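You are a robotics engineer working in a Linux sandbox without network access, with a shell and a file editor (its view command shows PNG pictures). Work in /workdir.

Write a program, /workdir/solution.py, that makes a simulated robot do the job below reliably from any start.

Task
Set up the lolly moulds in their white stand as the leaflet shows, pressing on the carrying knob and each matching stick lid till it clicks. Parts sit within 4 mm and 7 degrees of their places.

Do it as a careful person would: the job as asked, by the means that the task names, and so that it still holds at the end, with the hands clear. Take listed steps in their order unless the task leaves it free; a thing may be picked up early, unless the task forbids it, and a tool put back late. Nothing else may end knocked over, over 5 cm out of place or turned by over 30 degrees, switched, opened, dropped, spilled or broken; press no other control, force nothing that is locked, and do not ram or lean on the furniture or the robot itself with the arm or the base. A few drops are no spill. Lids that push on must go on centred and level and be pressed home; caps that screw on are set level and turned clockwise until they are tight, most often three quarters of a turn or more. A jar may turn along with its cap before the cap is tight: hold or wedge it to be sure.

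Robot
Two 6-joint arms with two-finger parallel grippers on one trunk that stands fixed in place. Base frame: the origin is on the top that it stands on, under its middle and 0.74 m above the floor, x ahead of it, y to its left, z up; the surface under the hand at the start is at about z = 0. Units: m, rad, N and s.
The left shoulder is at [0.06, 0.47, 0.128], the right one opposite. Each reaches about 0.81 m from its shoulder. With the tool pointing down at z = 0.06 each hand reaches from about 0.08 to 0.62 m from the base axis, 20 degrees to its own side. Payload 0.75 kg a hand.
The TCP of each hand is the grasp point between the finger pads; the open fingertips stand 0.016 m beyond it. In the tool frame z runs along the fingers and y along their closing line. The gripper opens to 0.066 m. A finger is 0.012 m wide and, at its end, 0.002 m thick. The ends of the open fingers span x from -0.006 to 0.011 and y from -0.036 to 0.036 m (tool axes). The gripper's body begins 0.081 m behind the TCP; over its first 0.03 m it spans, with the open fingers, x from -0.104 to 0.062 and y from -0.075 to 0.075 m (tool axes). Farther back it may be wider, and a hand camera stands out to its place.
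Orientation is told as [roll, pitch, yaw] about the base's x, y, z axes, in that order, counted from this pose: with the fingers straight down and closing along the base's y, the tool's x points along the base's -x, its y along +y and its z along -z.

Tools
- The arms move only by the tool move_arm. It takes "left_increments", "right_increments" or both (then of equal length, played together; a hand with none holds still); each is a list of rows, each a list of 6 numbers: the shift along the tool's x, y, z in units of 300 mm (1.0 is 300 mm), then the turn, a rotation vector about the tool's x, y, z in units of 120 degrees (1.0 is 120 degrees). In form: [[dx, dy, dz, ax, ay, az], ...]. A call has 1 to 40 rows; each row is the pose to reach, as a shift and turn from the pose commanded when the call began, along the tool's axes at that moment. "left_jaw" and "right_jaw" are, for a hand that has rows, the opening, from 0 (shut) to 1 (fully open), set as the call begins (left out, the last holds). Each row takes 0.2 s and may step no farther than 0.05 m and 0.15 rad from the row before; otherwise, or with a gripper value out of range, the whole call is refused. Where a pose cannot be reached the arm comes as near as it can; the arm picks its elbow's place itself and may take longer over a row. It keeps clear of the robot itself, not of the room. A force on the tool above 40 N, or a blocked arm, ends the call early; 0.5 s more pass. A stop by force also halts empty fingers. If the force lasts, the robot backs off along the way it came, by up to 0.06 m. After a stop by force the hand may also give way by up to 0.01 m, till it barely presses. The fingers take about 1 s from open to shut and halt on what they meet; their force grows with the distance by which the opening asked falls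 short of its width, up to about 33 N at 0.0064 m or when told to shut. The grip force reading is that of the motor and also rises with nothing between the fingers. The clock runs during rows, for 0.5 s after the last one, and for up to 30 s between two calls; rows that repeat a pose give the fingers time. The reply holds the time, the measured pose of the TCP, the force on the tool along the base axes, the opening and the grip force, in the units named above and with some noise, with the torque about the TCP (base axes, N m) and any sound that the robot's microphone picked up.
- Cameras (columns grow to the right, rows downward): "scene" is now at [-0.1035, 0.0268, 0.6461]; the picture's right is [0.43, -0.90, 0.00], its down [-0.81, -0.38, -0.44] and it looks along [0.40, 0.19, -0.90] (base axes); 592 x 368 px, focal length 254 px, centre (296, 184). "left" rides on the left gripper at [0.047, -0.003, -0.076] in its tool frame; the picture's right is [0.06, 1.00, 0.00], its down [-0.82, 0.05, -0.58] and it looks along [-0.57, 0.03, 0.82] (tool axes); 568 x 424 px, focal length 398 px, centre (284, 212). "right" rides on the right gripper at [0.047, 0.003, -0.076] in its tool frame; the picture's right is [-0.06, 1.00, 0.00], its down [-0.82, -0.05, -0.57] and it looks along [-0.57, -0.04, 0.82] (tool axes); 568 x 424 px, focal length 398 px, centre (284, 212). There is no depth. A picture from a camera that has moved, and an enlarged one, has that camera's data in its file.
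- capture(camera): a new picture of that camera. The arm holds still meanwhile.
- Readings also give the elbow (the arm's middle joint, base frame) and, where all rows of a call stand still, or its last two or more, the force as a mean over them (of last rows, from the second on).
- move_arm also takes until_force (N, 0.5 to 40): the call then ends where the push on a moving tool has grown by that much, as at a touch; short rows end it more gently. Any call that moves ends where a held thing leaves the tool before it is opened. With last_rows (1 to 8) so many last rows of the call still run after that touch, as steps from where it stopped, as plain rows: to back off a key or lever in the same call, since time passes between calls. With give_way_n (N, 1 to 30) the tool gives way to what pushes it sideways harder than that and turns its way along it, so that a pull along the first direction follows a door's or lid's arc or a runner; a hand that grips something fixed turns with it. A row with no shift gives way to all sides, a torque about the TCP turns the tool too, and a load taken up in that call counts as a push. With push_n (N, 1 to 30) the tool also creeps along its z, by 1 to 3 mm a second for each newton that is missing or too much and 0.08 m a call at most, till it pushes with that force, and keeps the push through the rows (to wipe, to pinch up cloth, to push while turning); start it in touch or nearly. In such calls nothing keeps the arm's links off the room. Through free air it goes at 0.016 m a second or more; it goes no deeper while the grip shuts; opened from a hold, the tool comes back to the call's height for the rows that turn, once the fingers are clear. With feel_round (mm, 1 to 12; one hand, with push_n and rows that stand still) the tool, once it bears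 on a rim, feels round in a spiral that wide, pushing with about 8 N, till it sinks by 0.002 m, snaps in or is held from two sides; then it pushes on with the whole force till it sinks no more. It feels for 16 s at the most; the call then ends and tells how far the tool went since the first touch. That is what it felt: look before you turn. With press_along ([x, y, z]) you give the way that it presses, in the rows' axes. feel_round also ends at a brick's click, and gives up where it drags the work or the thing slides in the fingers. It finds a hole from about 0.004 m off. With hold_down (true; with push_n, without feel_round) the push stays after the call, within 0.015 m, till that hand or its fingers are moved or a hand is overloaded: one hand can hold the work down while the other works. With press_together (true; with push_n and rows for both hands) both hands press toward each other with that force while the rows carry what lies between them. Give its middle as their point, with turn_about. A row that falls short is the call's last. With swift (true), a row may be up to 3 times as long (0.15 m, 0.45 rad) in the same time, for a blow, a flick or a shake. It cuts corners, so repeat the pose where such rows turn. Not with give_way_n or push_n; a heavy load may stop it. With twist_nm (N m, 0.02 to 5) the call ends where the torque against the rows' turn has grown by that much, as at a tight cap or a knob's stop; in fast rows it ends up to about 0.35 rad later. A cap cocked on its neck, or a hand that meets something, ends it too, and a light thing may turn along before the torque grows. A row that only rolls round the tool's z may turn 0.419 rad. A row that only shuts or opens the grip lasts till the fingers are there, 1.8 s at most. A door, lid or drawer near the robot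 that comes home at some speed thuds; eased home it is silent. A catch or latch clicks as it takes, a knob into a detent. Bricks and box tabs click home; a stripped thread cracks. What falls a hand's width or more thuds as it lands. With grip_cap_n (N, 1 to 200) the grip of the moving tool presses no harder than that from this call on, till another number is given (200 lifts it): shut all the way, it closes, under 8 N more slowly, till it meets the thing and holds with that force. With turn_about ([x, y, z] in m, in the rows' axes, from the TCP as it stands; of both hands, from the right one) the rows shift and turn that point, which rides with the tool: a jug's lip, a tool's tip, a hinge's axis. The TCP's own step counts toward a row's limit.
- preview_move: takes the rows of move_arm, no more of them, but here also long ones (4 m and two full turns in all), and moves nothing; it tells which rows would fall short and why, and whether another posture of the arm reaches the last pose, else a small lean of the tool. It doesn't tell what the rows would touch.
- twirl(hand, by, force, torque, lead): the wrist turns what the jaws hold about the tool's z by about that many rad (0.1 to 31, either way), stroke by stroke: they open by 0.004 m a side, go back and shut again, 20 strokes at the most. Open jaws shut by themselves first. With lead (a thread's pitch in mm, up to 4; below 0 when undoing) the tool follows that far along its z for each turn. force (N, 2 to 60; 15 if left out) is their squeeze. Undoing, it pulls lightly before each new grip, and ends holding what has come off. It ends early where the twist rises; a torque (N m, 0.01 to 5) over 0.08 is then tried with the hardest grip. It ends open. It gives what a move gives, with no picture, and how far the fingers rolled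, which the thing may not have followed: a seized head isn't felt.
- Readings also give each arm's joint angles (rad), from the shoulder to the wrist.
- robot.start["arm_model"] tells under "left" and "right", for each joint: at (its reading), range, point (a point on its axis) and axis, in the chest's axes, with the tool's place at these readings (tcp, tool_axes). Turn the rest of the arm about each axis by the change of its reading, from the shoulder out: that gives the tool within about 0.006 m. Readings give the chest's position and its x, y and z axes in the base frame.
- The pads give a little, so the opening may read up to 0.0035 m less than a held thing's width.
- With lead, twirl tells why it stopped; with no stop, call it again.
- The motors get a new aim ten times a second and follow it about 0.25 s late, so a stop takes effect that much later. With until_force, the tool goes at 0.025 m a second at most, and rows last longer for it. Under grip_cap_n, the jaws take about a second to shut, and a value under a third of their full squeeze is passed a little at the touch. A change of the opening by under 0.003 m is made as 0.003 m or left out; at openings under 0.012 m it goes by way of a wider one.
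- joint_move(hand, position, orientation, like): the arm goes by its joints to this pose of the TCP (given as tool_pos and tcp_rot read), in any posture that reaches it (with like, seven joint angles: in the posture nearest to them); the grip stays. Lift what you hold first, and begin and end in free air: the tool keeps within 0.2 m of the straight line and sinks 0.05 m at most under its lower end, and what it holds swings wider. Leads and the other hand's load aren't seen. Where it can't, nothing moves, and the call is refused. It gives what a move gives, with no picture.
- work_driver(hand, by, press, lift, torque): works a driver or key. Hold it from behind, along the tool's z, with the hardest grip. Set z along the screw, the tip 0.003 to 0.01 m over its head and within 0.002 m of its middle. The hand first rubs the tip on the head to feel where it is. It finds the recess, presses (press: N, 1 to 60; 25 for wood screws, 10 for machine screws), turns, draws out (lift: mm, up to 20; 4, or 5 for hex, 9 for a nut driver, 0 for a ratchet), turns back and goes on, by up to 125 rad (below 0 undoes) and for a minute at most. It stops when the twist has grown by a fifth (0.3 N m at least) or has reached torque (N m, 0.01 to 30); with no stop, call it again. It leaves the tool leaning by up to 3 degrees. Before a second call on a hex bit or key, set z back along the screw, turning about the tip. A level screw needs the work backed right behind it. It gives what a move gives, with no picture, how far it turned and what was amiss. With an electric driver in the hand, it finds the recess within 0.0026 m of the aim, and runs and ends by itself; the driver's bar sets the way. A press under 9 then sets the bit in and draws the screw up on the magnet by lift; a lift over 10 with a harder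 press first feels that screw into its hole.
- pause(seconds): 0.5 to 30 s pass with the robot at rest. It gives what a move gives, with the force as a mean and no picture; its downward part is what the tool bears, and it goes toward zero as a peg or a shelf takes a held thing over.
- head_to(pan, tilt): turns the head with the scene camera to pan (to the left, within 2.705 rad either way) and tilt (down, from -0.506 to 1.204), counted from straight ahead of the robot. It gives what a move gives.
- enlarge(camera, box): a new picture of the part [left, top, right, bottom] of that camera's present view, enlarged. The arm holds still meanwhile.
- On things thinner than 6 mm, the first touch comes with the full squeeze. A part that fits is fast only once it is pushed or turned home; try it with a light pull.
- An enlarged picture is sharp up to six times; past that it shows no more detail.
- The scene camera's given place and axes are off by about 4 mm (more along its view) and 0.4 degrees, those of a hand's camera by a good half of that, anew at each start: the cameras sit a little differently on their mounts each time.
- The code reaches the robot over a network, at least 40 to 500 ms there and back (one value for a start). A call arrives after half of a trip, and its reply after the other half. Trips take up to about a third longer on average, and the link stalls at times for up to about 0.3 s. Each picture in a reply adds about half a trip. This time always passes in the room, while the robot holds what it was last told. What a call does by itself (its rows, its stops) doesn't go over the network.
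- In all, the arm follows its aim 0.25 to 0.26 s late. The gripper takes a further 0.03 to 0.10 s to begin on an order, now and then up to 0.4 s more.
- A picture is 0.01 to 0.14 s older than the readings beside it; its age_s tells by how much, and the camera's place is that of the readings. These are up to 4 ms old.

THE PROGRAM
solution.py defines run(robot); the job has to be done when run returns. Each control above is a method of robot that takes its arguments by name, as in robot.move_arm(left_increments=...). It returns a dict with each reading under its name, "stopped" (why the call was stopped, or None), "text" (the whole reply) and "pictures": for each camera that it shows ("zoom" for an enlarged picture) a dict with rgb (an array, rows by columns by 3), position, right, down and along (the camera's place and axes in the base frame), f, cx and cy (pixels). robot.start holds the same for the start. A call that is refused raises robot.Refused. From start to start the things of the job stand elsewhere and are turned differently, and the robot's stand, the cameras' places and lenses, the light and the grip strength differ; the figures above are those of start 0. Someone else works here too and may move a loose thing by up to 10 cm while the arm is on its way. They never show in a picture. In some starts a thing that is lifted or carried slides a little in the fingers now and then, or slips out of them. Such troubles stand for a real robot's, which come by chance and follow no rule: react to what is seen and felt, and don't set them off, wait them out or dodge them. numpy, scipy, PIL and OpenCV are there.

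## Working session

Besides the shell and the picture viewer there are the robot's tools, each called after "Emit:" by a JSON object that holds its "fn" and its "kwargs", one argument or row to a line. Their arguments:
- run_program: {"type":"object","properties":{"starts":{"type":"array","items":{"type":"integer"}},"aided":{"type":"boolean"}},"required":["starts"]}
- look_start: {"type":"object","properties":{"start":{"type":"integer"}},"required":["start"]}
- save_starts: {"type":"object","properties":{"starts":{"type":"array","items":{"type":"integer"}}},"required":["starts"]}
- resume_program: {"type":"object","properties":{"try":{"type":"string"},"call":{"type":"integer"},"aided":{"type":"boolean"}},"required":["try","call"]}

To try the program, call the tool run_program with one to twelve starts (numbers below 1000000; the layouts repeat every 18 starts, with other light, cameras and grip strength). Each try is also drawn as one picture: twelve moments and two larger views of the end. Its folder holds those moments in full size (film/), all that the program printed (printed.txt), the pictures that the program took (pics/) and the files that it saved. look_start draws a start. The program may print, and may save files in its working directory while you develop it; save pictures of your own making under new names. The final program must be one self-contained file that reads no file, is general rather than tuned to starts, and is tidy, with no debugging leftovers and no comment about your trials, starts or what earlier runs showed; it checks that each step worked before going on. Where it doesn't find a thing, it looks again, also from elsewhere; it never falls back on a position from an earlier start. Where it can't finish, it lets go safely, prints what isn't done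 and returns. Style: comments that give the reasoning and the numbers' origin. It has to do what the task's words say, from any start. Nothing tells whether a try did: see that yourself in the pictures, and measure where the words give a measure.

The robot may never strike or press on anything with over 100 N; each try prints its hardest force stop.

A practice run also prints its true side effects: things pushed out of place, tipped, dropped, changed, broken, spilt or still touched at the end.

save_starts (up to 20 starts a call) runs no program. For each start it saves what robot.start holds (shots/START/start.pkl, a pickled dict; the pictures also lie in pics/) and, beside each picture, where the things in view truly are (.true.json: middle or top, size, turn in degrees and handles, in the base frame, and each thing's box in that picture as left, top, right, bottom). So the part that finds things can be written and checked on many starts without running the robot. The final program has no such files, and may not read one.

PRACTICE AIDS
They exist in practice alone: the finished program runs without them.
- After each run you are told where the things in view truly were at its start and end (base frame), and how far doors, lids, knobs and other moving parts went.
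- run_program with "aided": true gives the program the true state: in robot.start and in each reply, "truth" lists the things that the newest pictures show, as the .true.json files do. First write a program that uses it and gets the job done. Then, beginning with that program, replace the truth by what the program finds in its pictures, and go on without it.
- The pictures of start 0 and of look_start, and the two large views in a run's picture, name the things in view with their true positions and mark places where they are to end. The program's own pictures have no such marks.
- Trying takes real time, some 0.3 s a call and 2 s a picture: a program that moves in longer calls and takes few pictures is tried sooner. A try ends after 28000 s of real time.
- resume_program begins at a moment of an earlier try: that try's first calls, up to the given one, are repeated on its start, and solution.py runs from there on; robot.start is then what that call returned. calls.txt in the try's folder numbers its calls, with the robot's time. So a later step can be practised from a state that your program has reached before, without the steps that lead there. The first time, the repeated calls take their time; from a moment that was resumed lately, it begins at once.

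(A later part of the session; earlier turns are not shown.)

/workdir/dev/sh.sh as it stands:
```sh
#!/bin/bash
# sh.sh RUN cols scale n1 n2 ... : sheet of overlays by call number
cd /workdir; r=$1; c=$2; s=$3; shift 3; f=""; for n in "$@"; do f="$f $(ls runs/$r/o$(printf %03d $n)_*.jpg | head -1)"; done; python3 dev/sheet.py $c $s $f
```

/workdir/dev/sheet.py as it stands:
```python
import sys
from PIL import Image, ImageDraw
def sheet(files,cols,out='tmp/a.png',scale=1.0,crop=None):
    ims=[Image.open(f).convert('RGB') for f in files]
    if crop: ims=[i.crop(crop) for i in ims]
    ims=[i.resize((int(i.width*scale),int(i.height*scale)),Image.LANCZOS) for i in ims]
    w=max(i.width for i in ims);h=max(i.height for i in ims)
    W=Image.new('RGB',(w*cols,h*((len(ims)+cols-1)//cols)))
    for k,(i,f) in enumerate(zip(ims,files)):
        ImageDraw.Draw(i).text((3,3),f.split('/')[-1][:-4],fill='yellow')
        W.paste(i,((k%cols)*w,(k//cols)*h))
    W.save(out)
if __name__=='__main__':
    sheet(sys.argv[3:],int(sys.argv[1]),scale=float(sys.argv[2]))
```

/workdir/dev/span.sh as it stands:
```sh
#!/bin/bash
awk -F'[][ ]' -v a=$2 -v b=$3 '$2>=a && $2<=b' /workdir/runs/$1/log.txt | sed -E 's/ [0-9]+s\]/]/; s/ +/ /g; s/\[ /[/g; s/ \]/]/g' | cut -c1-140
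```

Emit:
{"fn": "run_program", "kwargs": {
  "starts": [65,63,66,68,70,56,55,57,58,59,60,61]
}}

```text
start 65: the program ran to its end; ended at 1182 s after 820 calls; force stops 0; side effects: none; picture: runs/029_start65/film.png
truly, at the start (base frame, m): lolly stand middle [0.113, 0.164, 0.032], turned 172.0 degrees; pink lolly mould middle [0.247, 0.088, 0.043], turned 179.0 degrees; yellow lolly mould middle [0.185, -0.081, 0.043], turned 138.0 degrees; teal lolly mould middle [0.413, 0.309, 0.043], turned 11.0 degrees; teal lolly mould middle [0.112, 0.027, 0.043], turned 128.0 degrees; yellow lolly mould middle [0.391, 0.235, 0.043], turned -37.0 degrees; pink lolly mould middle [0.266, 0.212, 0.043], turned -54.0 degrees; pink stick lid middle [0.381, 0.088, 0.017], turned -145.0 degrees; yellow stick lid middle [0.421, -0.009, 0.017], turned 163.0 degrees; teal stick lid middle [0.094, -0.163, 0.017], turned 177.0 degrees; teal stick lid middle [0.279, -0.106, 0.015], turned -137.0 degrees; yellow stick lid middle [0.252, -0.278, 0.017], turned -35.0 degrees; pink stick lid middle [0.449, -0.238, 0.017], turned 170.0 degrees; carrying knob middle [0.379, -0.252, 0.013], turned -103.0 degrees; drying holder middle [0.308, -0.17, 0.035], turned -90.0 degrees; lolly set leaflet middle [0.577, 0.02, 0.133], turned -90.0 degrees
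truly, at the end (base frame, m): lolly stand middle [0.122, 0.174, 0.032], turned 171.0 degrees; pink lolly mould middle [0.179, 0.209, 0.049], turned -9.0 degrees; yellow lolly mould middle [0.13, 0.217, 0.049], turned 171.0 degrees; teal lolly mould middle [0.164, 0.124, 0.049], turned 171.0 degrees; teal lolly mould middle [0.081, 0.225, 0.049], turned -9.0 degrees; yellow lolly mould middle [0.116, 0.132, 0.049], turned 171.0 degrees; pink lolly mould middle [0.067, 0.14, 0.049], turned 171.0 degrees; pink stick lid middle [0.179, 0.209, 0.085], turned 171.0 degrees; yellow stick lid middle [0.13, 0.217, 0.085], turned 171.0 degrees; teal stick lid middle [0.164, 0.124, 0.085], turned -8.0 degrees; teal stick lid middle [0.081, 0.225, 0.085], turned 171.0 degrees; yellow stick lid middle [0.116, 0.132, 0.085], turned 171.0 degrees; pink stick lid middle [0.067, 0.14, 0.085], turned -9.0 degrees; carrying knob middle [0.122, 0.174, 0.102], turned 39.0 degrees; guide post middle [0.363, -0.438, 0.099], turned -90.0 degrees; guide post middle [0.363, -0.502, 0.099], turned -90.0 degrees
The knob, the six moulds and their lids are in place.

start 63: the program ran to its end; ended at 1356 s after 879 calls; force stops 0; side effects: none; picture: runs/029_start63/film.png
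truly, at the start (base frame, m): lolly stand middle [0.37, -0.017, 0.032], turned -173.0 degrees; pink lolly mould middle [0.073, 0.247, 0.043], turned -139.0 degrees; yellow lolly mould middle [0.057, 0.324, 0.043], turned 93.0 degrees; teal lolly mould middle [0.325, 0.125, 0.043], turned -107.0 degrees; teal lolly mould middle [0.158, 0.288, 0.043], turned -107.0 degrees; yellow lolly mould middle [0.432, 0.157, 0.043], turned -33.0 degrees; pink lolly mould middle [0.22, 0.026, 0.043], turned 21.0 degrees; pink stick lid middle [0.204, -0.283, 0.017], turned -27.0 degrees; yellow stick lid middle [0.116, -0.111, 0.017], turned 53.0 degrees; teal stick lid middle [0.105, 0.121, 0.017], turned 170.0 degrees; teal stick lid middle [0.32, -0.212, 0.015], turned 88.0 degrees; yellow stick lid middle [0.161, 0.022, 0.017], turned -14.0 degrees; pink stick lid middle [0.372, -0.294, 0.017], turned -50.0 degrees; carrying knob middle [0.274, -0.289, 0.013], turned 47.0 degrees; drying holder middle [0.289, -0.164, 0.035], turned -88.0 degrees; lolly set leaflet middle [0.583, 0.04, 0.133], turned -91.0 degrees
truly, at the end (base frame, m): lolly stand middle [0.377, -0.024, 0.032], turned -169.0 degrees; pink lolly mould middle [0.418, 0.029, 0.049], turned 11.0 degrees; yellow lolly mould middle [0.369, 0.018, 0.049], turned -169.0 degrees; teal lolly mould middle [0.435, -0.056, 0.049], turned -169.0 degrees; teal lolly mould middle [0.321, 0.01, 0.049], turned -169.0 degrees; yellow lolly mould middle [0.386, -0.067, 0.049], turned 11.0 degrees; pink lolly mould middle [0.337, -0.075, 0.049], turned 11.0 degrees; pink stick lid middle [0.337, -0.075, 0.085], turned 12.0 degrees; yellow stick lid middle [0.369, 0.018, 0.085], turned -168.0 degrees; teal stick lid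 middle [0.435, -0.056, 0.085], turned 11.0 degrees; teal stick lid middle [0.321, 0.01, 0.085], turned -169.0 degrees; yellow stick lid middle [0.386, -0.067, 0.085], turned 10.0 degrees; pink stick lid middle [0.418, 0.029, 0.085], turned 11.0 degrees; carrying knob middle [0.377, -0.024, 0.102], turned 154.0 degrees; guide post middle [0.363, -0.438, 0.099], turned -90.0 degrees; guide post middle [0.363, -0.502, 0.099], turned -90.0 degrees
The knob, the six moulds and their lids are in place.

start 66: the program ran to its end; ended at 1506 s after 907 calls; force stops 0; side effects: none; picture: runs/029_start66/film.png
truly, at the start (base frame, m): lolly stand middle [0.282, -0.019, 0.032], turned 96.0 degrees; pink lolly mould middle [0.275, 0.166, 0.043], turned 61.0 degrees; yellow lolly mould middle [0.105, 0.204, 0.043], turned -57.0 degrees; teal lolly mould middle [0.288, 0.289, 0.043], turned 127.0 degrees; teal lolly mould middle [0.13, 0.049, 0.043], turned 46.0 degrees; yellow lolly mould middle [0.424, 0.01, 0.043], turned 77.0 degrees; pink lolly mould middle [0.18, 0.282, 0.043], turned 139.0 degrees; pink stick lid middle [0.288, -0.268, 0.017], turned -48.0 degrees; yellow stick lid middle [0.415, -0.258, 0.017], turned 35.0 degrees; teal stick lid middle [0.171, -0.1, 0.017], turned -25.0 degrees; teal stick lid middle [0.32, -0.35, 0.017], turned -159.0 degrees; yellow stick lid middle [0.183, -0.31, 0.017], turned 168.0 degrees; pink stick lid middle [0.122, -0.233, 0.017], turned -26.0 degrees; carrying knob middle [0.201, -0.264, 0.013], turned -65.0 degrees; drying holder middle [0.296, -0.174, 0.035], turned -87.0 degrees; lolly set leaflet middle [0.584, 0.031, 0.133], turned -90.0 degrees
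truly, at the end (base frame, m): lolly stand middle [0.277, -0.015, 0.032], turned 104.0 degrees; pink lolly mould middle [0.33, -0.053, 0.049], turned 104.0 degrees; yellow lolly mould middle [0.319, -0.004, 0.049], turned -76.0 degrees; teal lolly mould middle [0.247, -0.074, 0.049], turned 103.0 degrees; teal lolly mould middle [0.307, 0.045, 0.049], turned -76.0 degrees; yellow lolly mould middle [0.235, -0.025, 0.049], turned 103.0 degrees; pink lolly mould middle [0.223, 0.022, 0.049], turned -76.0 degrees; pink stick lid middle [0.33, -0.053, 0.085], turned 104.0 degrees; yellow stick lid middle [0.319, -0.004, 0.085], turned -77.0 degrees; teal stick lid middle [0.307, 0.045, 0.085], turned 104.0 degrees; teal stick lid middle [0.247, -0.074, 0.085], turned 103.0 degrees; yellow stick lid middle [0.235, -0.025, 0.085], turned 103.0 degrees; pink stick lid middle [0.223, 0.022, 0.085], turned -76.0 degrees; carrying knob middle [0.277, -0.015, 0.102], turned 124.0 degrees; guide post middle [0.363, -0.438, 0.099], turned -90.0 degrees; guide post middle [0.363, -0.502, 0.099], turned -90.0 degrees
The knob, the six moulds and their lids are in place.

start 68: the program ran to its end; ended at 1533 s after 946 calls; force stops 0; side effects: none; picture: runs/029_start68/film.png
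truly, at the start (base frame, m): lolly stand middle [0.215, 0.151, 0.032], turned -27.0 degrees; pink lolly mould middle [0.364, 0.306, 0.043], turned -97.0 degrees; yellow lolly mould middle [0.438, 0.407, 0.043], turned -149.0 degrees; teal lolly mould middle [0.364, 0.227, 0.043], turned 2.0 degrees; teal lolly mould middle [0.636, 0.431, 0.043], turned -171.0 degrees; yellow lolly mould middle [0.375, 0.365, 0.043], turned -166.0 degrees; pink lolly mould middle [0.369, 0.122, 0.043], turned -36.0 degrees; pink stick lid middle [0.168, -0.004, 0.017], turned 130.0 degrees; yellow stick lid middle [0.461, 0.054, 0.017], turned 23.0 degrees; teal stick lid middle [0.282, -0.088, 0.015], turned 128.0 degrees; teal stick lid middle [0.231, -0.131, 0.017], turned -13.0 degrees; yellow stick lid middle [0.387, 0.061, 0.017], turned 96.0 degrees; pink stick lid middle [0.423, -0.142, 0.017], turned 167.0 degrees; carrying knob middle [0.493, -0.186, 0.014], turned -174.0 degrees; drying holder middle [0.35, -0.024, 0.035], turned -89.0 degrees; guide post middle [0.413, -0.288, 0.099], turned -90.0 degrees
truly, at the end (base frame, m): lolly stand middle [0.219, 0.14, 0.032], turned -23.0 degrees; pink lolly mould middle [0.157, 0.12, 0.049], turned -22.0 degrees; yellow lolly mould middle [0.201, 0.101, 0.049], turned 157.0 degrees; teal lolly mould middle [0.249, 0.08, 0.049], turned -23.0 degrees; teal lolly mould middle [0.19, 0.199, 0.049], turned 157.0 degrees; yellow lolly mould middle [0.236, 0.181, 0.049], turned -23.0 degrees; pink lolly mould middle [0.28, 0.16, 0.049], turned -23.0 degrees; pink stick lid middle [0.28, 0.16, 0.085], turned 157.0 degrees; yellow stick lid middle [0.236, 0.181, 0.085], turned -22.0 degrees; teal stick lid middle [0.19, 0.199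, 0.085], turned -22.0 degrees; teal stick lid middle [0.249, 0.08, 0.085], turned -23.0 degrees; yellow stick lid middle [0.201, 0.101, 0.085], turned -23.0 degrees; pink stick lid middle [0.157, 0.12, 0.085], turned -21.0 degrees; carrying knob middle [0.219, 0.14, 0.102], turned -52.0 degrees; guide post middle [0.413, -0.352, 0.099], turned -90.0 degrees; guide post middle [0.413, -0.288, 0.099], turned -90.0 degrees
The knob, the six moulds and their lids are in place.

start 70: the program ran to its end; ended at 1536 s after 898 calls; force stops 0; side effects: none; picture: runs/029_start70/film.png
truly, at the start (base frame, m): lolly stand middle [0.418, 0.089, 0.032], turned -172.0 degrees; pink lolly mould middle [0.277, 0.329, 0.043], turned 122.0 degrees; yellow lolly mould middle [0.109, 0.133, 0.043], turned 12.0 degrees; teal lolly mould middle [0.601, 0.327, 0.043], turned -132.0 degrees; teal lolly mould middle [0.433, 0.288, 0.043], turned 121.0 degrees; yellow lolly mould middle [0.486, 0.222, 0.043], turned -172.0 degrees; pink lolly mould middle [0.186, 0.056, 0.043], turned -87.0 degrees; pink stick lid middle [0.223, 0.165, 0.017], turned -169.0 degrees; yellow stick lid middle [0.405, -0.234, 0.017], turned -113.0 degrees; teal stick lid middle [0.238, -0.018, 0.017], turned 1.0 degrees; teal stick lid middle [0.48, -0.061, 0.017], turned 65.0 degrees; yellow stick lid middle [0.405, -0.03, 0.016], turned 91.0 degrees; pink stick lid middle [0.264, -0.234, 0.017], turned -142.0 degrees; carrying knob middle [0.092, -0.081, 0.014], turned -103.0 degrees; drying holder middle [0.358, -0.12, 0.035], turned -90.0 degrees; guide post middle [0.413, -0.388, 0.099], turned -90.0 degrees
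truly, at the end (base frame, m): lolly stand middle [0.399, 0.095, 0.032], turned -169.0 degrees; pink lolly mould middle [0.439, 0.147, 0.049], turned 10.0 degrees; yellow lolly mould middle [0.391, 0.138, 0.049], turned 11.0 degrees; teal lolly mould middle [0.341, 0.129, 0.049], turned -169.0 degrees; teal lolly mould middle [0.455, 0.063, 0.049], turned -170.0 degrees; yellow lolly mould middle [0.407, 0.052, 0.049], turned 11.0 degrees; pink lolly mould middle [0.357, 0.045, 0.049], turned -168.0 degrees; pink stick lid middle [0.439, 0.147, 0.085], turned -170.0 degrees; yellow stick lid middle [0.407, 0.052, 0.085], turned 10.0 degrees; teal stick lid middle [0.455, 0.063, 0.085], turned -170.0 degrees; teal stick lid middle [0.341, 0.129, 0.085], turned 10.0 degrees; yellow stick lid middle [0.391, 0.138, 0.085], turned -169.0 degrees; pink stick lid middle [0.357, 0.045, 0.085], turned 11.0 degrees; carrying knob middle [0.399, 0.095, 0.102], turned 131.0 degrees; guide post middle [0.413, -0.452, 0.099], turned -90.0 degrees; guide post middle [0.413, -0.388, 0.099], turned -90.0 degrees
The knob, the six moulds and their lids are in place.

start 56: the program ran to its end; ended at 1490 s after 935 calls; force stops 0; side effects: none; picture: runs/029_start56/film.png
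truly, at the start (base frame, m): lolly stand middle [0.135, 0.212, 0.032], turned -83.0 degrees; pink lolly mould middle [0.346, 0.308, 0.043], turned 100.0 degrees; yellow lolly mould middle [0.195, 0.399, 0.043], turned 96.0 degrees; teal lolly mould middle [0.302, 0.37, 0.043], turned 78.0 degrees; teal lolly mould middle [0.3, 0.464, 0.043], turned -54.0 degrees; yellow lolly mould middle [0.29, 0.538, 0.043], turned 20.0 degrees; pink lolly mould middle [0.274, 0.223, 0.043], turned 54.0 degrees; pink stick lid middle [0.411, -0.082, 0.017], turned 123.0 degrees; yellow stick lid middle [0.329, -0.089, 0.017], turned -180.0 degrees; teal stick lid middle [0.133, 0.032, 0.017], turned 52.0 degrees; teal stick lid middle [0.409, 0.11, 0.017], turned 43.0 degrees; yellow stick lid middle [0.392, 0.186, 0.017], turned -142.0 degrees; pink stick lid middle [0.187, -0.11, 0.017], turned -36.0 degrees; carrying knob middle [0.337, 0.107, 0.013], turned 108.0 degrees; pressing board middle [0.423, -0.5, 0.021], turned -90.0 degrees; guide post middle [0.363, -0.302, 0.099], turned -90.0 degrees
truly, at the end (base frame, m): lolly stand middle [0.137, 0.223, 0.032], turned -84.0 degrees; pink lolly mould middle [0.088, 0.269, 0.049], turned -84.0 degrees; yellow lolly mould middle [0.179, 0.229, 0.049], turned -84.0 degrees; teal lolly mould middle [0.173, 0.277, 0.049], turned 96.0 degrees; teal lolly mould middle [0.1, 0.169, 0.049], turned -84.0 degrees; yellow lolly mould middle [0.093, 0.219, 0.049], turned 96.0 degrees; pink lolly mould middle [0.185, 0.179, 0.049], turned 96.0 degrees; pink stick lid middle [0.088, 0.269, 0.085], turned -83.0 degrees; yellow stick lid middle [0.179, 0.229, 0.085], turned -84.0 degrees; teal stick lid middle [0.173, 0.277, 0.085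], turned -83.0 degrees; teal stick lid middle [0.1, 0.169, 0.085], turned 96.0 degrees; yellow stick lid middle [0.093, 0.219, 0.085], turned 96.0 degrees; pink stick lid middle [0.185, 0.179, 0.085], turned -84.0 degrees; carrying knob middle [0.137, 0.223, 0.102], turned -9.0 degrees; guide post middle [0.363, -0.302, 0.099], turned -90.0 degrees; guide post middle [0.363, -0.238, 0.099], turned -90.0 degrees
The knob, the six moulds and their lids are in place.

start 55: the program ran to its end; ended at 1327 s after 842 calls; force stops 2, the hardest at 46 N; side effects: none; picture: runs/029_start55/film.png
truly, at the start (base frame, m): lolly stand middle [0.233, -0.045, 0.032], turned 91.0 degrees; pink lolly mould middle [0.227, 0.086, 0.043], turned -73.0 degrees; yellow lolly mould middle [0.102, -0.038, 0.043], turned 3.0 degrees; teal lolly mould middle [0.309, 0.101, 0.043], turned 170.0 degrees; teal lolly mould middle [0.021, 0.22, 0.043], turned -143.0 degrees; yellow lolly mould middle [0.394, 0.095, 0.043], turned 100.0 degrees; pink lolly mould middle [0.181, 0.224, 0.043], turned -81.0 degrees; pink stick lid middle [0.377, -0.321, 0.017], turned -113.0 degrees; yellow stick lid middle [0.301, -0.394, 0.017], turned 36.0 degrees; teal stick lid middle [0.134, -0.263, 0.017], turned 10.0 degrees; teal stick lid middle [0.106, -0.112, 0.017], turned -127.0 degrees; yellow stick lid middle [0.22, -0.305, 0.017], turned 23.0 degrees; pink stick lid middle [0.383, -0.125, 0.017], turned 166.0 degrees; carrying knob middle [0.084, -0.188, 0.014], turned 41.0 degrees; drying holder middle [0.289, -0.199, 0.035], turned -87.0 degrees; lolly set leaflet middle [0.579, 0.07, 0.133], turned -92.0 degrees
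truly, at the end (base frame, m): lolly stand middle [0.232, -0.051, 0.032], turned 88.0 degrees; pink lolly mould middle [0.273, -0.102, 0.049], turned 88.0 degrees; yellow lolly mould middle [0.274, -0.053, 0.049], turned 88.0 degrees; teal lolly mould middle [0.277, -0.003, 0.049], turned -92.0 degrees; teal lolly mould middle [0.187, -0.1, 0.049], turned 87.0 degrees; yellow lolly mould middle [0.19, -0.05, 0.049], turned -92.0 degrees; pink lolly mould middle [0.19, 0.001, 0.049], turned 88.0 degrees; pink stick lid middle [0.19, 0.001, 0.085], turned 88.0 degrees; yellow stick lid middle [0.19, -0.05, 0.085], turned 88.0 degrees; teal stick lid middle [0.277, -0.003, 0.085], turned -92.0 degrees; teal stick lid middle [0.187, -0.1, 0.085], turned 88.0 degrees; yellow stick lid middle [0.274, -0.053, 0.085], turned -92.0 degrees; pink stick lid middle [0.273, -0.102, 0.085], turned -92.0 degrees; carrying knob middle [0.232, -0.051, 0.102], turned 110.0 degrees; guide post middle [0.359, -0.464, 0.099], turned -87.0 degrees; guide post middle [0.363, -0.528, 0.099], turned -87.0 degrees
The knob, the six moulds and their lids are in place.

start 57: the program ran to its end; ended at 1251 s after 876 calls; force stops 0; side effects: none; picture: runs/029_start57/film.png
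truly, at the start (base frame, m): lolly stand middle [0.284, -0.014, 0.032], turned -82.0 degrees; pink lolly mould middle [0.246, 0.22, 0.043], turned 75.0 degrees; yellow lolly mould middle [0.411, 0.056, 0.043], turned 5.0 degrees; teal lolly mould middle [0.127, -0.009, 0.043], turned 36.0 degrees; teal lolly mould middle [0.306, 0.408, 0.043], turned 57.0 degrees; yellow lolly mould middle [0.426, 0.214, 0.043], turned 45.0 degrees; pink lolly mould middle [0.059, 0.277, 0.043], turned 164.0 degrees; pink stick lid middle [0.112, -0.072, 0.017], turned 88.0 degrees; yellow stick lid middle [0.164, -0.153, 0.017], turned -104.0 degrees; teal stick lid middle [0.262, -0.143, 0.017], turned 145.0 degrees; teal stick lid middle [0.279, -0.283, 0.017], turned -79.0 degrees; yellow stick lid middle [0.375, -0.291, 0.017], turned -36.0 degrees; pink stick lid middle [0.103, -0.173, 0.017], turned -61.0 degrees; carrying knob middle [0.144, -0.268, 0.014], turned -158.0 degrees; drying holder middle [0.315, -0.201, 0.035], turned -82.0 degrees; lolly set leaflet middle [0.579, 0.034, 0.133], turned -89.0 degrees
truly, at the end (base frame, m): lolly stand middle [0.28, -0.015, 0.032], turned -84.0 degrees; pink lolly mould middle [0.329, -0.062, 0.049], turned 96.0 degrees; yellow lolly mould middle [0.237, -0.021, 0.049], turned 96.0 degrees; teal lolly mould middle [0.318, 0.038, 0.049], turned 96.0 degrees; teal lolly mould middle [0.242, -0.069, 0.049], turned 96.0 degrees; yellow lolly mould middle [0.323, -0.012, 0.049], turned -84.0 degrees; pink lolly mould middle [0.232, 0.029, 0.049], turned -84.0 degrees; pink stick lid middle [0.329, -0.062, 0.085], turned -85.0 degrees; yellow stick lid middle [0.323, -0.012, 0.085], turned -85.0 degrees; teal stick lid middle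 [0.242, -0.069, 0.085], turned -84.0 degrees; teal stick lid middle [0.318, 0.038, 0.085], turned -84.0 degrees; yellow stick lid middle [0.237, -0.021, 0.085], turned -85.0 degrees; pink stick lid middle [0.232, 0.029, 0.085], turned -84.0 degrees; carrying knob middle [0.28, -0.015, 0.102], turned 62.0 degrees; guide post middle [0.363, -0.438, 0.099], turned -90.0 degrees; guide post middle [0.363, -0.502, 0.099], turned -90.0 degrees
The knob, the six moulds and their lids are in place.

start 58: the program ran to its end; ended at 1300 s after 802 calls; force stops 0; side effects: none; picture: runs/029_start58/film.png
truly, at the start (base frame, m): lolly stand middle [0.353, 0.17, 0.032], turned -90.0 degrees; pink lolly mould middle [0.576, 0.46, 0.043], turned 113.0 degrees; yellow lolly mould middle [0.413, 0.314, 0.043], turned 80.0 degrees; teal lolly mould middle [0.228, 0.27, 0.043], turned -42.0 degrees; teal lolly mould middle [0.263, 0.375, 0.043], turned 161.0 degrees; yellow lolly mould middle [0.405, 0.452, 0.043], turned -107.0 degrees; pink lolly mould middle [0.227, 0.477, 0.043], turned -66.0 degrees; pink stick lid middle [0.212, -0.135, 0.017], turned -161.0 degrees; yellow stick lid middle [0.226, 0.123, 0.017], turned 122.0 degrees; teal stick lid middle [0.476, 0.178, 0.017], turned -75.0 degrees; teal stick lid middle [0.49, 0.066, 0.017], turned 52.0 degrees; yellow stick lid middle [0.153, -0.029, 0.017], turned -104.0 degrees; pink stick lid middle [0.571, -0.144, 0.017], turned -12.0 degrees; carrying knob middle [0.47, -0.195, 0.014], turned -138.0 degrees; guide post middle [0.413, -0.352, 0.099], turned -90.0 degrees; press base middle [0.353, -0.55, 0.02], turned -90.0 degrees
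truly, at the end (base frame, m): lolly stand middle [0.356, 0.171, 0.032], turned -91.0 degrees; pink lolly mould middle [0.314, 0.221, 0.049], turned 89.0 degrees; yellow lolly mould middle [0.312, 0.172, 0.049], turned 89.0 degrees; teal lolly mould middle [0.399, 0.22, 0.049], turned -91.0 degrees; teal lolly mould middle [0.311, 0.122, 0.049], turned -90.0 degrees; yellow lolly mould middle [0.398, 0.171, 0.049], turned 89.0 degrees; pink lolly mould middle [0.397, 0.12, 0.049], turned -91.0 degrees; pink stick lid middle [0.397, 0.12, 0.085], turned 89.0 degrees; yellow stick lid middle [0.312, 0.172, 0.085], turned 89.0 degrees; teal stick lid middle [0.399, 0.22, 0.085], turned -91.0 degrees; teal stick lid middle [0.311, 0.122, 0.085], turned -90.0 degrees; yellow stick lid middle [0.398, 0.171, 0.085], turned -90.0 degrees; pink stick lid middle [0.314, 0.221, 0.085], turned 90.0 degrees; carrying knob middle [0.356, 0.171, 0.102], turned 150.0 degrees; guide post middle [0.413, -0.352, 0.099], turned -90.0 degrees; guide post middle [0.413, -0.288, 0.099], turned -90.0 degrees
The knob, the six moulds and their lids are in place.

start 59: the program ran to its end; ended at 1074 s after 756 calls; force stops 0; side effects: none; picture: runs/029_start59/film.png
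truly, at the start (base frame, m): lolly stand middle [0.375, 0.169, 0.032], turned 152.0 degrees; pink lolly mould middle [0.574, 0.428, 0.043], turned -10.0 degrees; yellow lolly mould middle [0.395, 0.429, 0.043], turned 71.0 degrees; teal lolly mould middle [0.398, 0.336, 0.043], turned 28.0 degrees; teal lolly mould middle [0.236, 0.414, 0.043], turned -58.0 degrees; yellow lolly mould middle [0.224, 0.258, 0.043], turned 86.0 degrees; pink lolly mould middle [0.324, 0.346, 0.043], turned 105.0 degrees; pink stick lid middle [0.33, -0.105, 0.017], turned -89.0 degrees; yellow stick lid middle [0.146, 0.038, 0.017], turned 148.0 degrees; teal stick lid middle [0.428, -0.178, 0.017], turned 122.0 degrees; teal stick lid middle [0.48, -0.112, 0.017], turned 39.0 degrees; yellow stick lid middle [0.174, -0.084, 0.017], turned 65.0 degrees; pink stick lid middle [0.312, -0.205, 0.017], turned 83.0 degrees; carrying knob middle [0.259, -0.112, 0.014], turned -28.0 degrees; drying holder middle [0.35, -0.038, 0.035], turned -91.0 degrees; guide post middle [0.413, -0.288, 0.099], turned -90.0 degrees
truly, at the end (base frame, m): lolly stand middle [0.365, 0.174, 0.032], turned 154.0 degrees; pink lolly mould middle [0.43, 0.191, 0.049], turned -26.0 degrees; yellow lolly mould middle [0.383, 0.212, 0.049], turned -26.0 degrees; teal lolly mould middle [0.392, 0.113, 0.049], turned -26.0 degrees; teal lolly mould middle [0.339, 0.235, 0.049], turned -26.0 degrees; yellow lolly mould middle [0.346, 0.136, 0.049], turned 154.0 degrees; pink lolly mould middle [0.301, 0.157, 0.049], turned -26.0 degrees; pink stick lid middle [0.43, 0.191, 0.085], turned -25.0 degrees; yellow stick lid middle [0.346, 0.136, 0.085], turned 154.0 degrees; teal stick lid middle [0.392, 0.113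, 0.085], turned -26.0 degrees; teal stick lid middle [0.339, 0.235, 0.085], turned -26.0 degrees; yellow stick lid middle [0.383, 0.212, 0.085], turned 155.0 degrees; pink stick lid middle [0.301, 0.157, 0.085], turned 155.0 degrees; carrying knob middle [0.365, 0.174, 0.102], turned 105.0 degrees; guide post middle [0.413, -0.352, 0.099], turned -90.0 degrees; guide post middle [0.413, -0.288, 0.099], turned -90.0 degrees
The knob, the six moulds and their lids are in place.

start 60: the program ran to its end; ended at 1227 s after 876 calls; force stops 0; side effects: none; picture: runs/029_start60/film.png
truly, at the start (base frame, m): lolly stand middle [0.352, 0.037, 0.032], turned -37.0 degrees; pink lolly mould middle [0.461, 0.306, 0.043], turned 113.0 degrees; yellow lolly mould middle [0.319, 0.326, 0.043], turned 87.0 degrees; teal lolly mould middle [0.179, 0.261, 0.043], turned -146.0 degrees; teal lolly mould middle [0.251, 0.271, 0.043], turned -98.0 degrees; yellow lolly mould middle [0.176, 0.097, 0.043], turned -153.0 degrees; pink lolly mould middle [0.288, 0.202, 0.043], turned -45.0 degrees; pink stick lid middle [0.201, -0.101, 0.017], turned 95.0 degrees; yellow stick lid middle [0.285, -0.299, 0.017], turned 150.0 degrees; teal stick lid middle [0.137, -0.151, 0.017], turned 98.0 degrees; teal stick lid middle [0.429, -0.271, 0.017], turned -9.0 degrees; yellow stick lid middle [0.216, -0.279, 0.017], turned 45.0 degrees; pink stick lid middle [0.33, -0.17, 0.064], turned 0.0 degrees; carrying knob middle [0.14, 0.0, 0.014], turned 8.0 degrees; drying holder middle [0.308, -0.17, 0.035], turned -90.0 degrees; lolly set leaflet middle [0.577, 0.02, 0.133], turned -90.0 degrees
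truly, at the end (base frame, m): lolly stand middle [0.337, 0.038, 0.032], turned -38.0 degrees; pink lolly mould middle [0.27, 0.035, 0.049], turned 143.0 degrees; yellow lolly mould middle [0.312, 0.004, 0.049], turned 143.0 degrees; teal lolly mould middle [0.35, -0.026, 0.049], turned 143.0 degrees; teal lolly mould middle [0.324, 0.102, 0.049], turned -36.0 degrees; yellow lolly mould middle [0.362, 0.073, 0.049], turned 143.0 degrees; pink lolly mould middle [0.403, 0.043, 0.049], turned 143.0 degrees; pink stick lid middle [0.403, 0.043, 0.085], turned -37.0 degrees; yellow stick lid middle [0.362, 0.073, 0.085], turned 143.0 degrees; teal stick lid middle [0.35, -0.026, 0.085], turned 142.0 degrees; teal stick lid middle [0.324, 0.102, 0.085], turned 142.0 degrees; yellow stick lid middle [0.312, 0.004, 0.085], turned 143.0 degrees; pink stick lid middle [0.27, 0.035, 0.085], turned 142.0 degrees; carrying knob middle [0.337, 0.038, 0.102], turned 169.0 degrees; guide post middle [0.363, -0.438, 0.099], turned -90.0 degrees; guide post middle [0.363, -0.502, 0.099], turned -90.0 degrees
The knob, the six moulds and their lids are in place.

start 61: the program ran to its end; ended at 1242 s after 854 calls; force stops 0; side effects: lolly rest tipped; lolly rest was pushed out of place; picture: runs/029_start61/film.png
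truly, at the start (base frame, m): lolly stand middle [0.353, 0.22, 0.032], turned -90.0 degrees; pink lolly mould middle [0.208, 0.301, 0.043], turned -91.0 degrees; yellow lolly mould middle [0.192, 0.239, 0.043], turned -123.0 degrees; teal lolly mould middle [0.352, 0.535, 0.043], turned -75.0 degrees; teal lolly mould middle [0.349, 0.364, 0.043], turned -174.0 degrees; yellow lolly mould middle [0.421, 0.44, 0.043], turned -59.0 degrees; pink lolly mould middle [0.204, 0.417, 0.043], turned -107.0 degrees; pink stick lid middle [0.419, -0.117, 0.017], turned 41.0 degrees; yellow stick lid middle [0.485, 0.202, 0.017], turned -70.0 degrees; teal stick lid middle [0.166, -0.059, 0.017], turned 9.0 degrees; teal stick lid middle [0.273, 0.1, 0.017], turned 109.0 degrees; yellow stick lid middle [0.419, -0.044, 0.017], turned -157.0 degrees; pink stick lid middle [0.189, 0.148, 0.017], turned -127.0 degrees; carrying knob middle [0.236, -0.074, 0.013], turned -70.0 degrees; press base middle [0.353, -0.5, 0.02], turned -90.0 degrees; guide post middle [0.413, -0.302, 0.099], turned -90.0 degrees
truly, at the end (base frame, m): lolly stand middle [0.344, 0.201, 0.032], turned -84.0 degrees; pink lolly mould middle [0.392, 0.155, 0.049], turned -84.0 degrees; yellow lolly mould middle [0.301, 0.196, 0.049], turned -84.0 degrees; teal lolly mould middle [0.382, 0.256, 0.049], turned -84.0 degrees; teal lolly mould middle [0.306, 0.146, 0.049], turned 96.0 degrees; yellow lolly mould middle [0.386, 0.205, 0.049], turned -84.0 degrees; pink lolly mould middle [0.297, 0.245, 0.049], turned 96.0 degrees; pink stick lid middle [0.392, 0.155, 0.085], turned 97.0 degrees; yellow stick lid middle [0.301, 0.196, 0.085], turned -85.0 degrees; teal stick lid middle [0.382, 0.256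, 0.085], turned 96.0 degrees; teal stick lid middle [0.306, 0.146, 0.085], turned 96.0 degrees; yellow stick lid middle [0.386, 0.205, 0.085], turned 96.0 degrees; pink stick lid middle [0.297, 0.245, 0.085], turned -84.0 degrees; carrying knob middle [0.344, 0.201, 0.102], turned 28.0 degrees; guide post middle [0.413, -0.302, 0.099], turned -90.0 degrees; press base middle [0.353, -0.5, 0.02], turned -90.0 degrees
The knob, the six moulds and their lids are in place.
```

```bash
cd /workdir; python3 dev/summ.py 029_start61 029_start55 | cut -c1-300
```

```text
== 029_start61 
25 wK piR taL puL .S in click17
86 pM piL puL ,sR in
132 yM piL puL ,SR in
177 tM piL puL .SR in
218 tM piL puL .SR in
264 yM piL puL .s .sR in
323 pM piL puL ,SR in
373 pL piR taL puL ,sr .S in click18
458 yL piR taL puL .S in click19
519 tL piR taL puL ,S in click16
577 tL piL lost586:wood holder taR taL puL .S in click19 search653scene[(woodholder,False)] search658scene[(woodholder,False)] search659scene[(woodholder,False)] search661left[(woodholder,False)] search663left[(woodholder,False)] search665left[(woodholder,False)] search668right[(woodholder,False)] s
695 yL piL
704 LAY yellow lid search712scene[(yellowlid,False)] search717scene[(yellowlid,([101,-151,15]))]
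717 yL piR taL puL .S in click20
777 pL piR taL puL .S in click20
== 029_start55 
25 wK piR taL puLa15 .S in click17
83 pM piR puRa16 ,SR in
127 yM piR puR .s .SR in
194 tM piL puL .sR in
243 tM piR puRa45 .SR in
285 yM piL puL .SR in
329 pM piL puLa15 ,SR in
376 pL piL taR puR .sR in click20
440 yL piR taL taR puR .S in click15
509 tL piR taL puL .S in click15
570 tL piL !579:thing is in the way of the left hand!
584 tL piL taR puR .S in click19
648 yL piR STOP655:stopped in row 2 (right hand): the force on the tool passed its  !655:ve of the right arm ended early (stopped in row 2 (right hand): the force on the tool passed its limit at 46 N (the readings are from after the stop); the commanded pose is now the measured one)!
660 yL piR STOP666:stopped in row 2 (right hand): the force on the tool passed its  !666:ve of the right arm ended early (stopped in row 2 (right hand): the force on the tool passed its limit at 40 N (the readings are from after the stop); the commanded pose is now the measured one)!
671 yL piR STOP678:stopped in row 8 (right hand): the held thing left the tool; the !678:ve of the right arm ended early (stopped in row 8 (right hand): the held thing left the tool; the commanded pose is now the measured one)! search685scene[(yellowlid,False)] search690scene[(yellowlid,([287,-383,1
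690 yL piR taL puLa15 .S in click17
746 pL piR taL puL ,sr .S in click16
```

View /workdir/runs/029_start61/film.png

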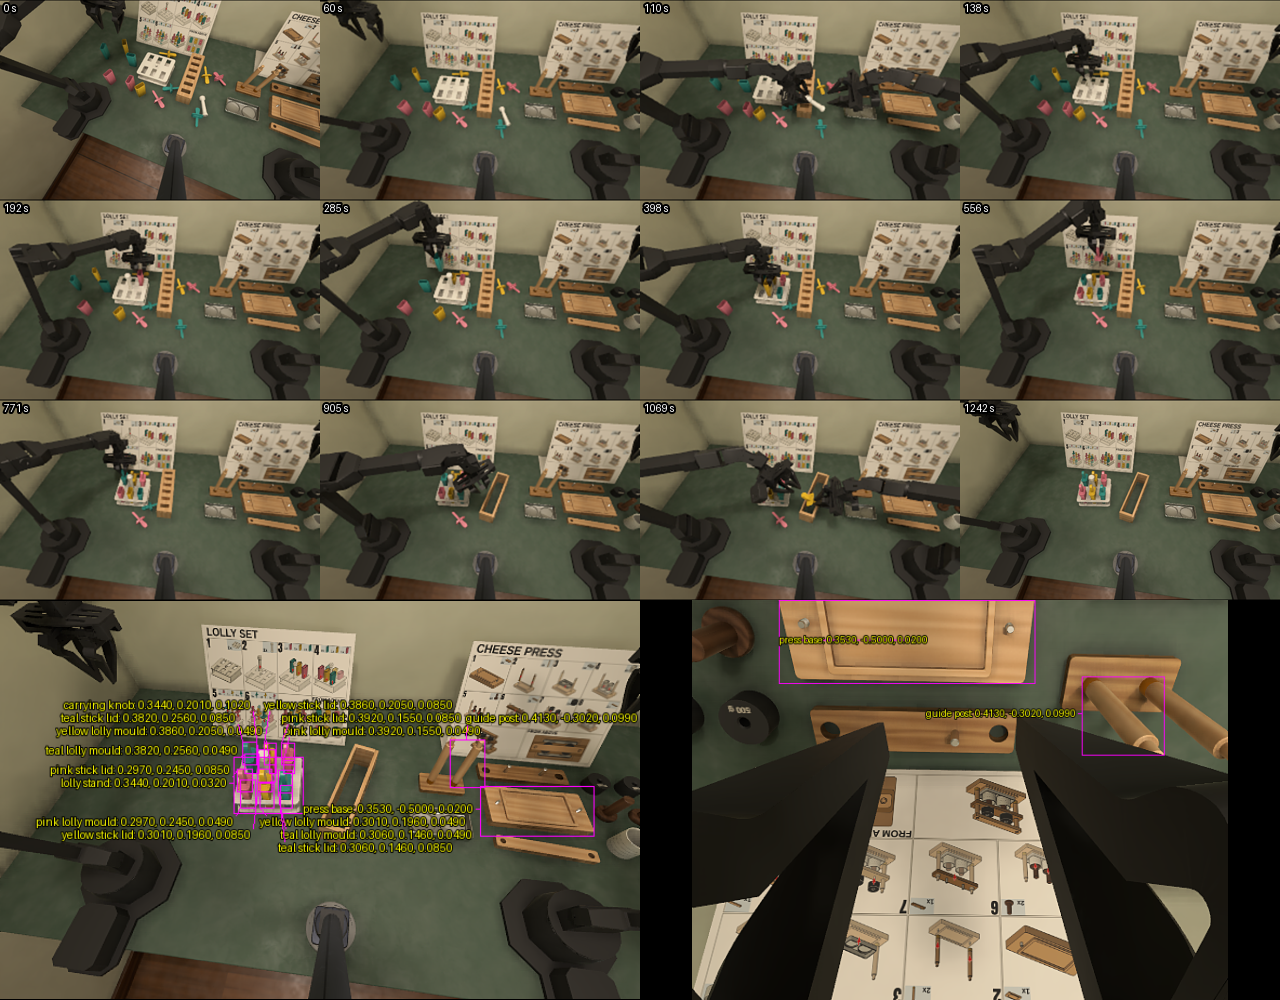

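```bash
cd /workdir; dev/span.sh 029_start61 574 592 | cut -c1-250; ls runs/029_start61/o5[789]*; dev/span.sh 029_start55 646 690 | cut -c1-220
```

```text
[577] look scene 13 S teal lid: 0.98 [0.2 0. 0.][-0. -0.4 0.1]
[577] teal lid piL(z-2 w10 a90 c4.7 out2) [267. 98. 17.]
[578] mv l len 211 err [-1.5 -1.6 -1.3] 0.5deg F [-0.7 -0.8 3.]
[579] look left 6 S teal lid: 0.96 [0. 0. -0.][-0.1 0.1 0.]
[580] mv l len 55 err [-0.7 0.8 -0.5] 0.3deg F [0.5 -0.2 2.3]
[581] look left 3 S teal lid: 0.94 [-0. 0. -0.][-0. -0. 0.1]
[583] mv l len 32 err [0.5 1. -0.3] 0.4deg F [0.2 0.8 2.3]
[584] jaws l 0 -> 9.9
[585] mv l len 101 err [4.4 -0. -0.6] 0.9deg F [-0.9 -2.1 -4.1]
[586] look left 3 S wood holder LOST; teal lid: 0.94 [0.3 -0.1 -0.7][0.2 -0.9 -0.4]
[586] teal lid taR(z-2 w10 a90 c4.2) [252. 118. 114.]
[587] mv l len 118 err [1.7 -0.8 0.6] 0.7deg F [2.2 -6.5 0.2]
[588] look left 1 teal lid: 0.89 [-0.2 -0.2 -0.1][0.4 -0. 0.3]
[589] mv r len 409 err [2.6 -2. 1.] 0.2deg F [0.4 0.8 3.4]
[590] look left 1 teal lid: 0.91 [-0.1 -0. -0.][0.3 0.1 0.1]
[591] look right 10 S teal lid: 0.69 [0.2 -0. -0.2][-0.7 0.2 -0.2]
[592] mv r len 40 err [-2.1 -0. 0.] 0.2deg F [0.3 0.1 4.1]
runs/029_start61/o573_left.jpg
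runs/029_start61/o577_scene.jpg
runs/029_start61/o579_left.jpg
runs/029_start61/o581_left.jpg
runs/029_start61/o586_left.jpg
runs/029_start61/o588_left.jpg
runs/029_start61/o590_left.jpg
runs/029_start61/o591_right.jpg
runs/029_start61/o593_right.jpg
[648] look scene 8 S teal lid: 1.00 [-0.1 -0.1 0.2][0. 0.2 -0.]
[648] yellow lid piR(z-42 w11 a120 c2.1) [296. -396. 18.]
[649] mv r len 342 err [-1.8 0.2 -1.6] 0.5deg F [1.3 -1.1 4.1]
[650] look right 3 yellow lid: 0.95 [-0.3 0.7 0.1][0. -0. -0.]
[651] mv r len 57 err [-1.2 0.8 0.4] 0.3deg F [0.6 -0.2 4.2]
[652] look right 3 yellow lid: 0.99 [-0. 0.2 0.][0.1 -0. -0.]
[653] mv r len 4 err [0.1 0.5 0.4] 0.4deg F [0.6 0.7 2.7]
[654] mv r len 31 err [5.2 0.7 8.8] 1.8deg F [-12.6 -5.9 34.4]
[655] reply stopped in row 2 (right hand): the force on the tool passed its limit at 46 N (the readings are from after the stop); the comman
[655] SETBACK a move of the right arm ended early (stopped in row 2 (right hand): the force on the tool passed its limit at 46 N (the readin
[656] mv r len 83 err [2.7 0.4 3.1] 1.0deg F [-0.9 1. -3.6]
[660] look scene 11 S yellow lid: 0.98 MOVED [5.2 1.6 0.2][-2.6 -0.3 1.6]
[660] yellow lid piR(z-42 w11 a120 c2.1) [301. -393. 18.]
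[661] mv r len 3 err [2.2 -0.1 2.7] 1.0deg F [0.9 0.5 2.8]
[662] look right 1 yellow lid: 0.98 [0.3 -0.1 -0.2][0. -0.1 0.5]
[663] mv r len 60 err [0.4 0.3 0.6] 0.2deg F [0.1 -2.3 2.3]
[664] look right 1 yellow lid: 1.00 [0.1 0.1 0.1][0.5 0.3 0.1]
[665] mv r len 34 err [5.2 1.4 7.4] 1.7deg F [-9.1 -4.9 27.9]
[666] reply stopped in row 2 (right hand): the force on the tool passed its limit at 40 N (the readings are from after the stop); the comman
[666] SETBACK a move of the right arm ended early (stopped in row 2 (right hand): the force on the tool passed its limit at 40 N (the readin
[667] mv r len 87 err [1.3 0. 2.4] 1.2deg F [0.1 0.8 -3.9]
[671] look scene 11 S yellow lid: 1.00 [0.3 0.1 1.2][-0. 0.9 0.1]
[671] yellow lid piR(z-2 w10 a90 c4.9) [302. -393. 19.]
[672] mv r len 118 err [2.4 1.1 3.9] 0.9deg F [-0.3 1.2 2.9]
[673] look right 2 yellow lid: 0.97 [0.2 0.3 -0.1][3. 1.8 -0.5]
[674] mv r len 59 err [0.7 0. 1.1] 0.3deg F [-0.5 2. 2.]
[675] look right 2 yellow lid: 0.96 [0.1 0.2 0.1][0.8 0.4 0.1]
[676] mv r len 33 err [-0.5 0.1 -0.6] 0.3deg F [1. 1.9 3.1]
[677] jaws r 0 -> 9.7
[678] reply stopped in row 8 (right hand): the held thing left the tool; the commanded pose is now the measured one F [-0.6 -1.4 0.] {'stops
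[678] SETBACK a move of the right arm ended early (stopped in row 8 (right hand): the held thing left the tool; the commanded pose is now th
[679] jaws r 0 -> 0.0
[680] jaws r 0.025 -> 25.1
[681] mv r len 6 err [1.4 0.9 3.6] 0.7deg F [-2.5 -5.2 0.2]
[685] look scene 9 S 
[685] search scene [('yellow lid', False)]
[686] mv r len 293 err [-1.8 -0.6 4.4] 0.9deg F [-2.4 1. -4.7]
[690] look scene 10 S pink lid: 0.96 MOVED [3.7 5. -0.1][-1. -1.5 -15.9]
[690] search scene [('yellow lid', array([287., -383., 16.]))]
[690] yellow lid piR(z-27 w11 a90 c2.0) [287. -383. 16.]
```

```bash
cd /workdir; dev/sh.sh 029_start61 2 1 577 579 581 586; cp tmp/a.png tmp/b.png; dev/sh.sh 029_start55 2 1 648 650 652 660
```

```text
(no output)
```

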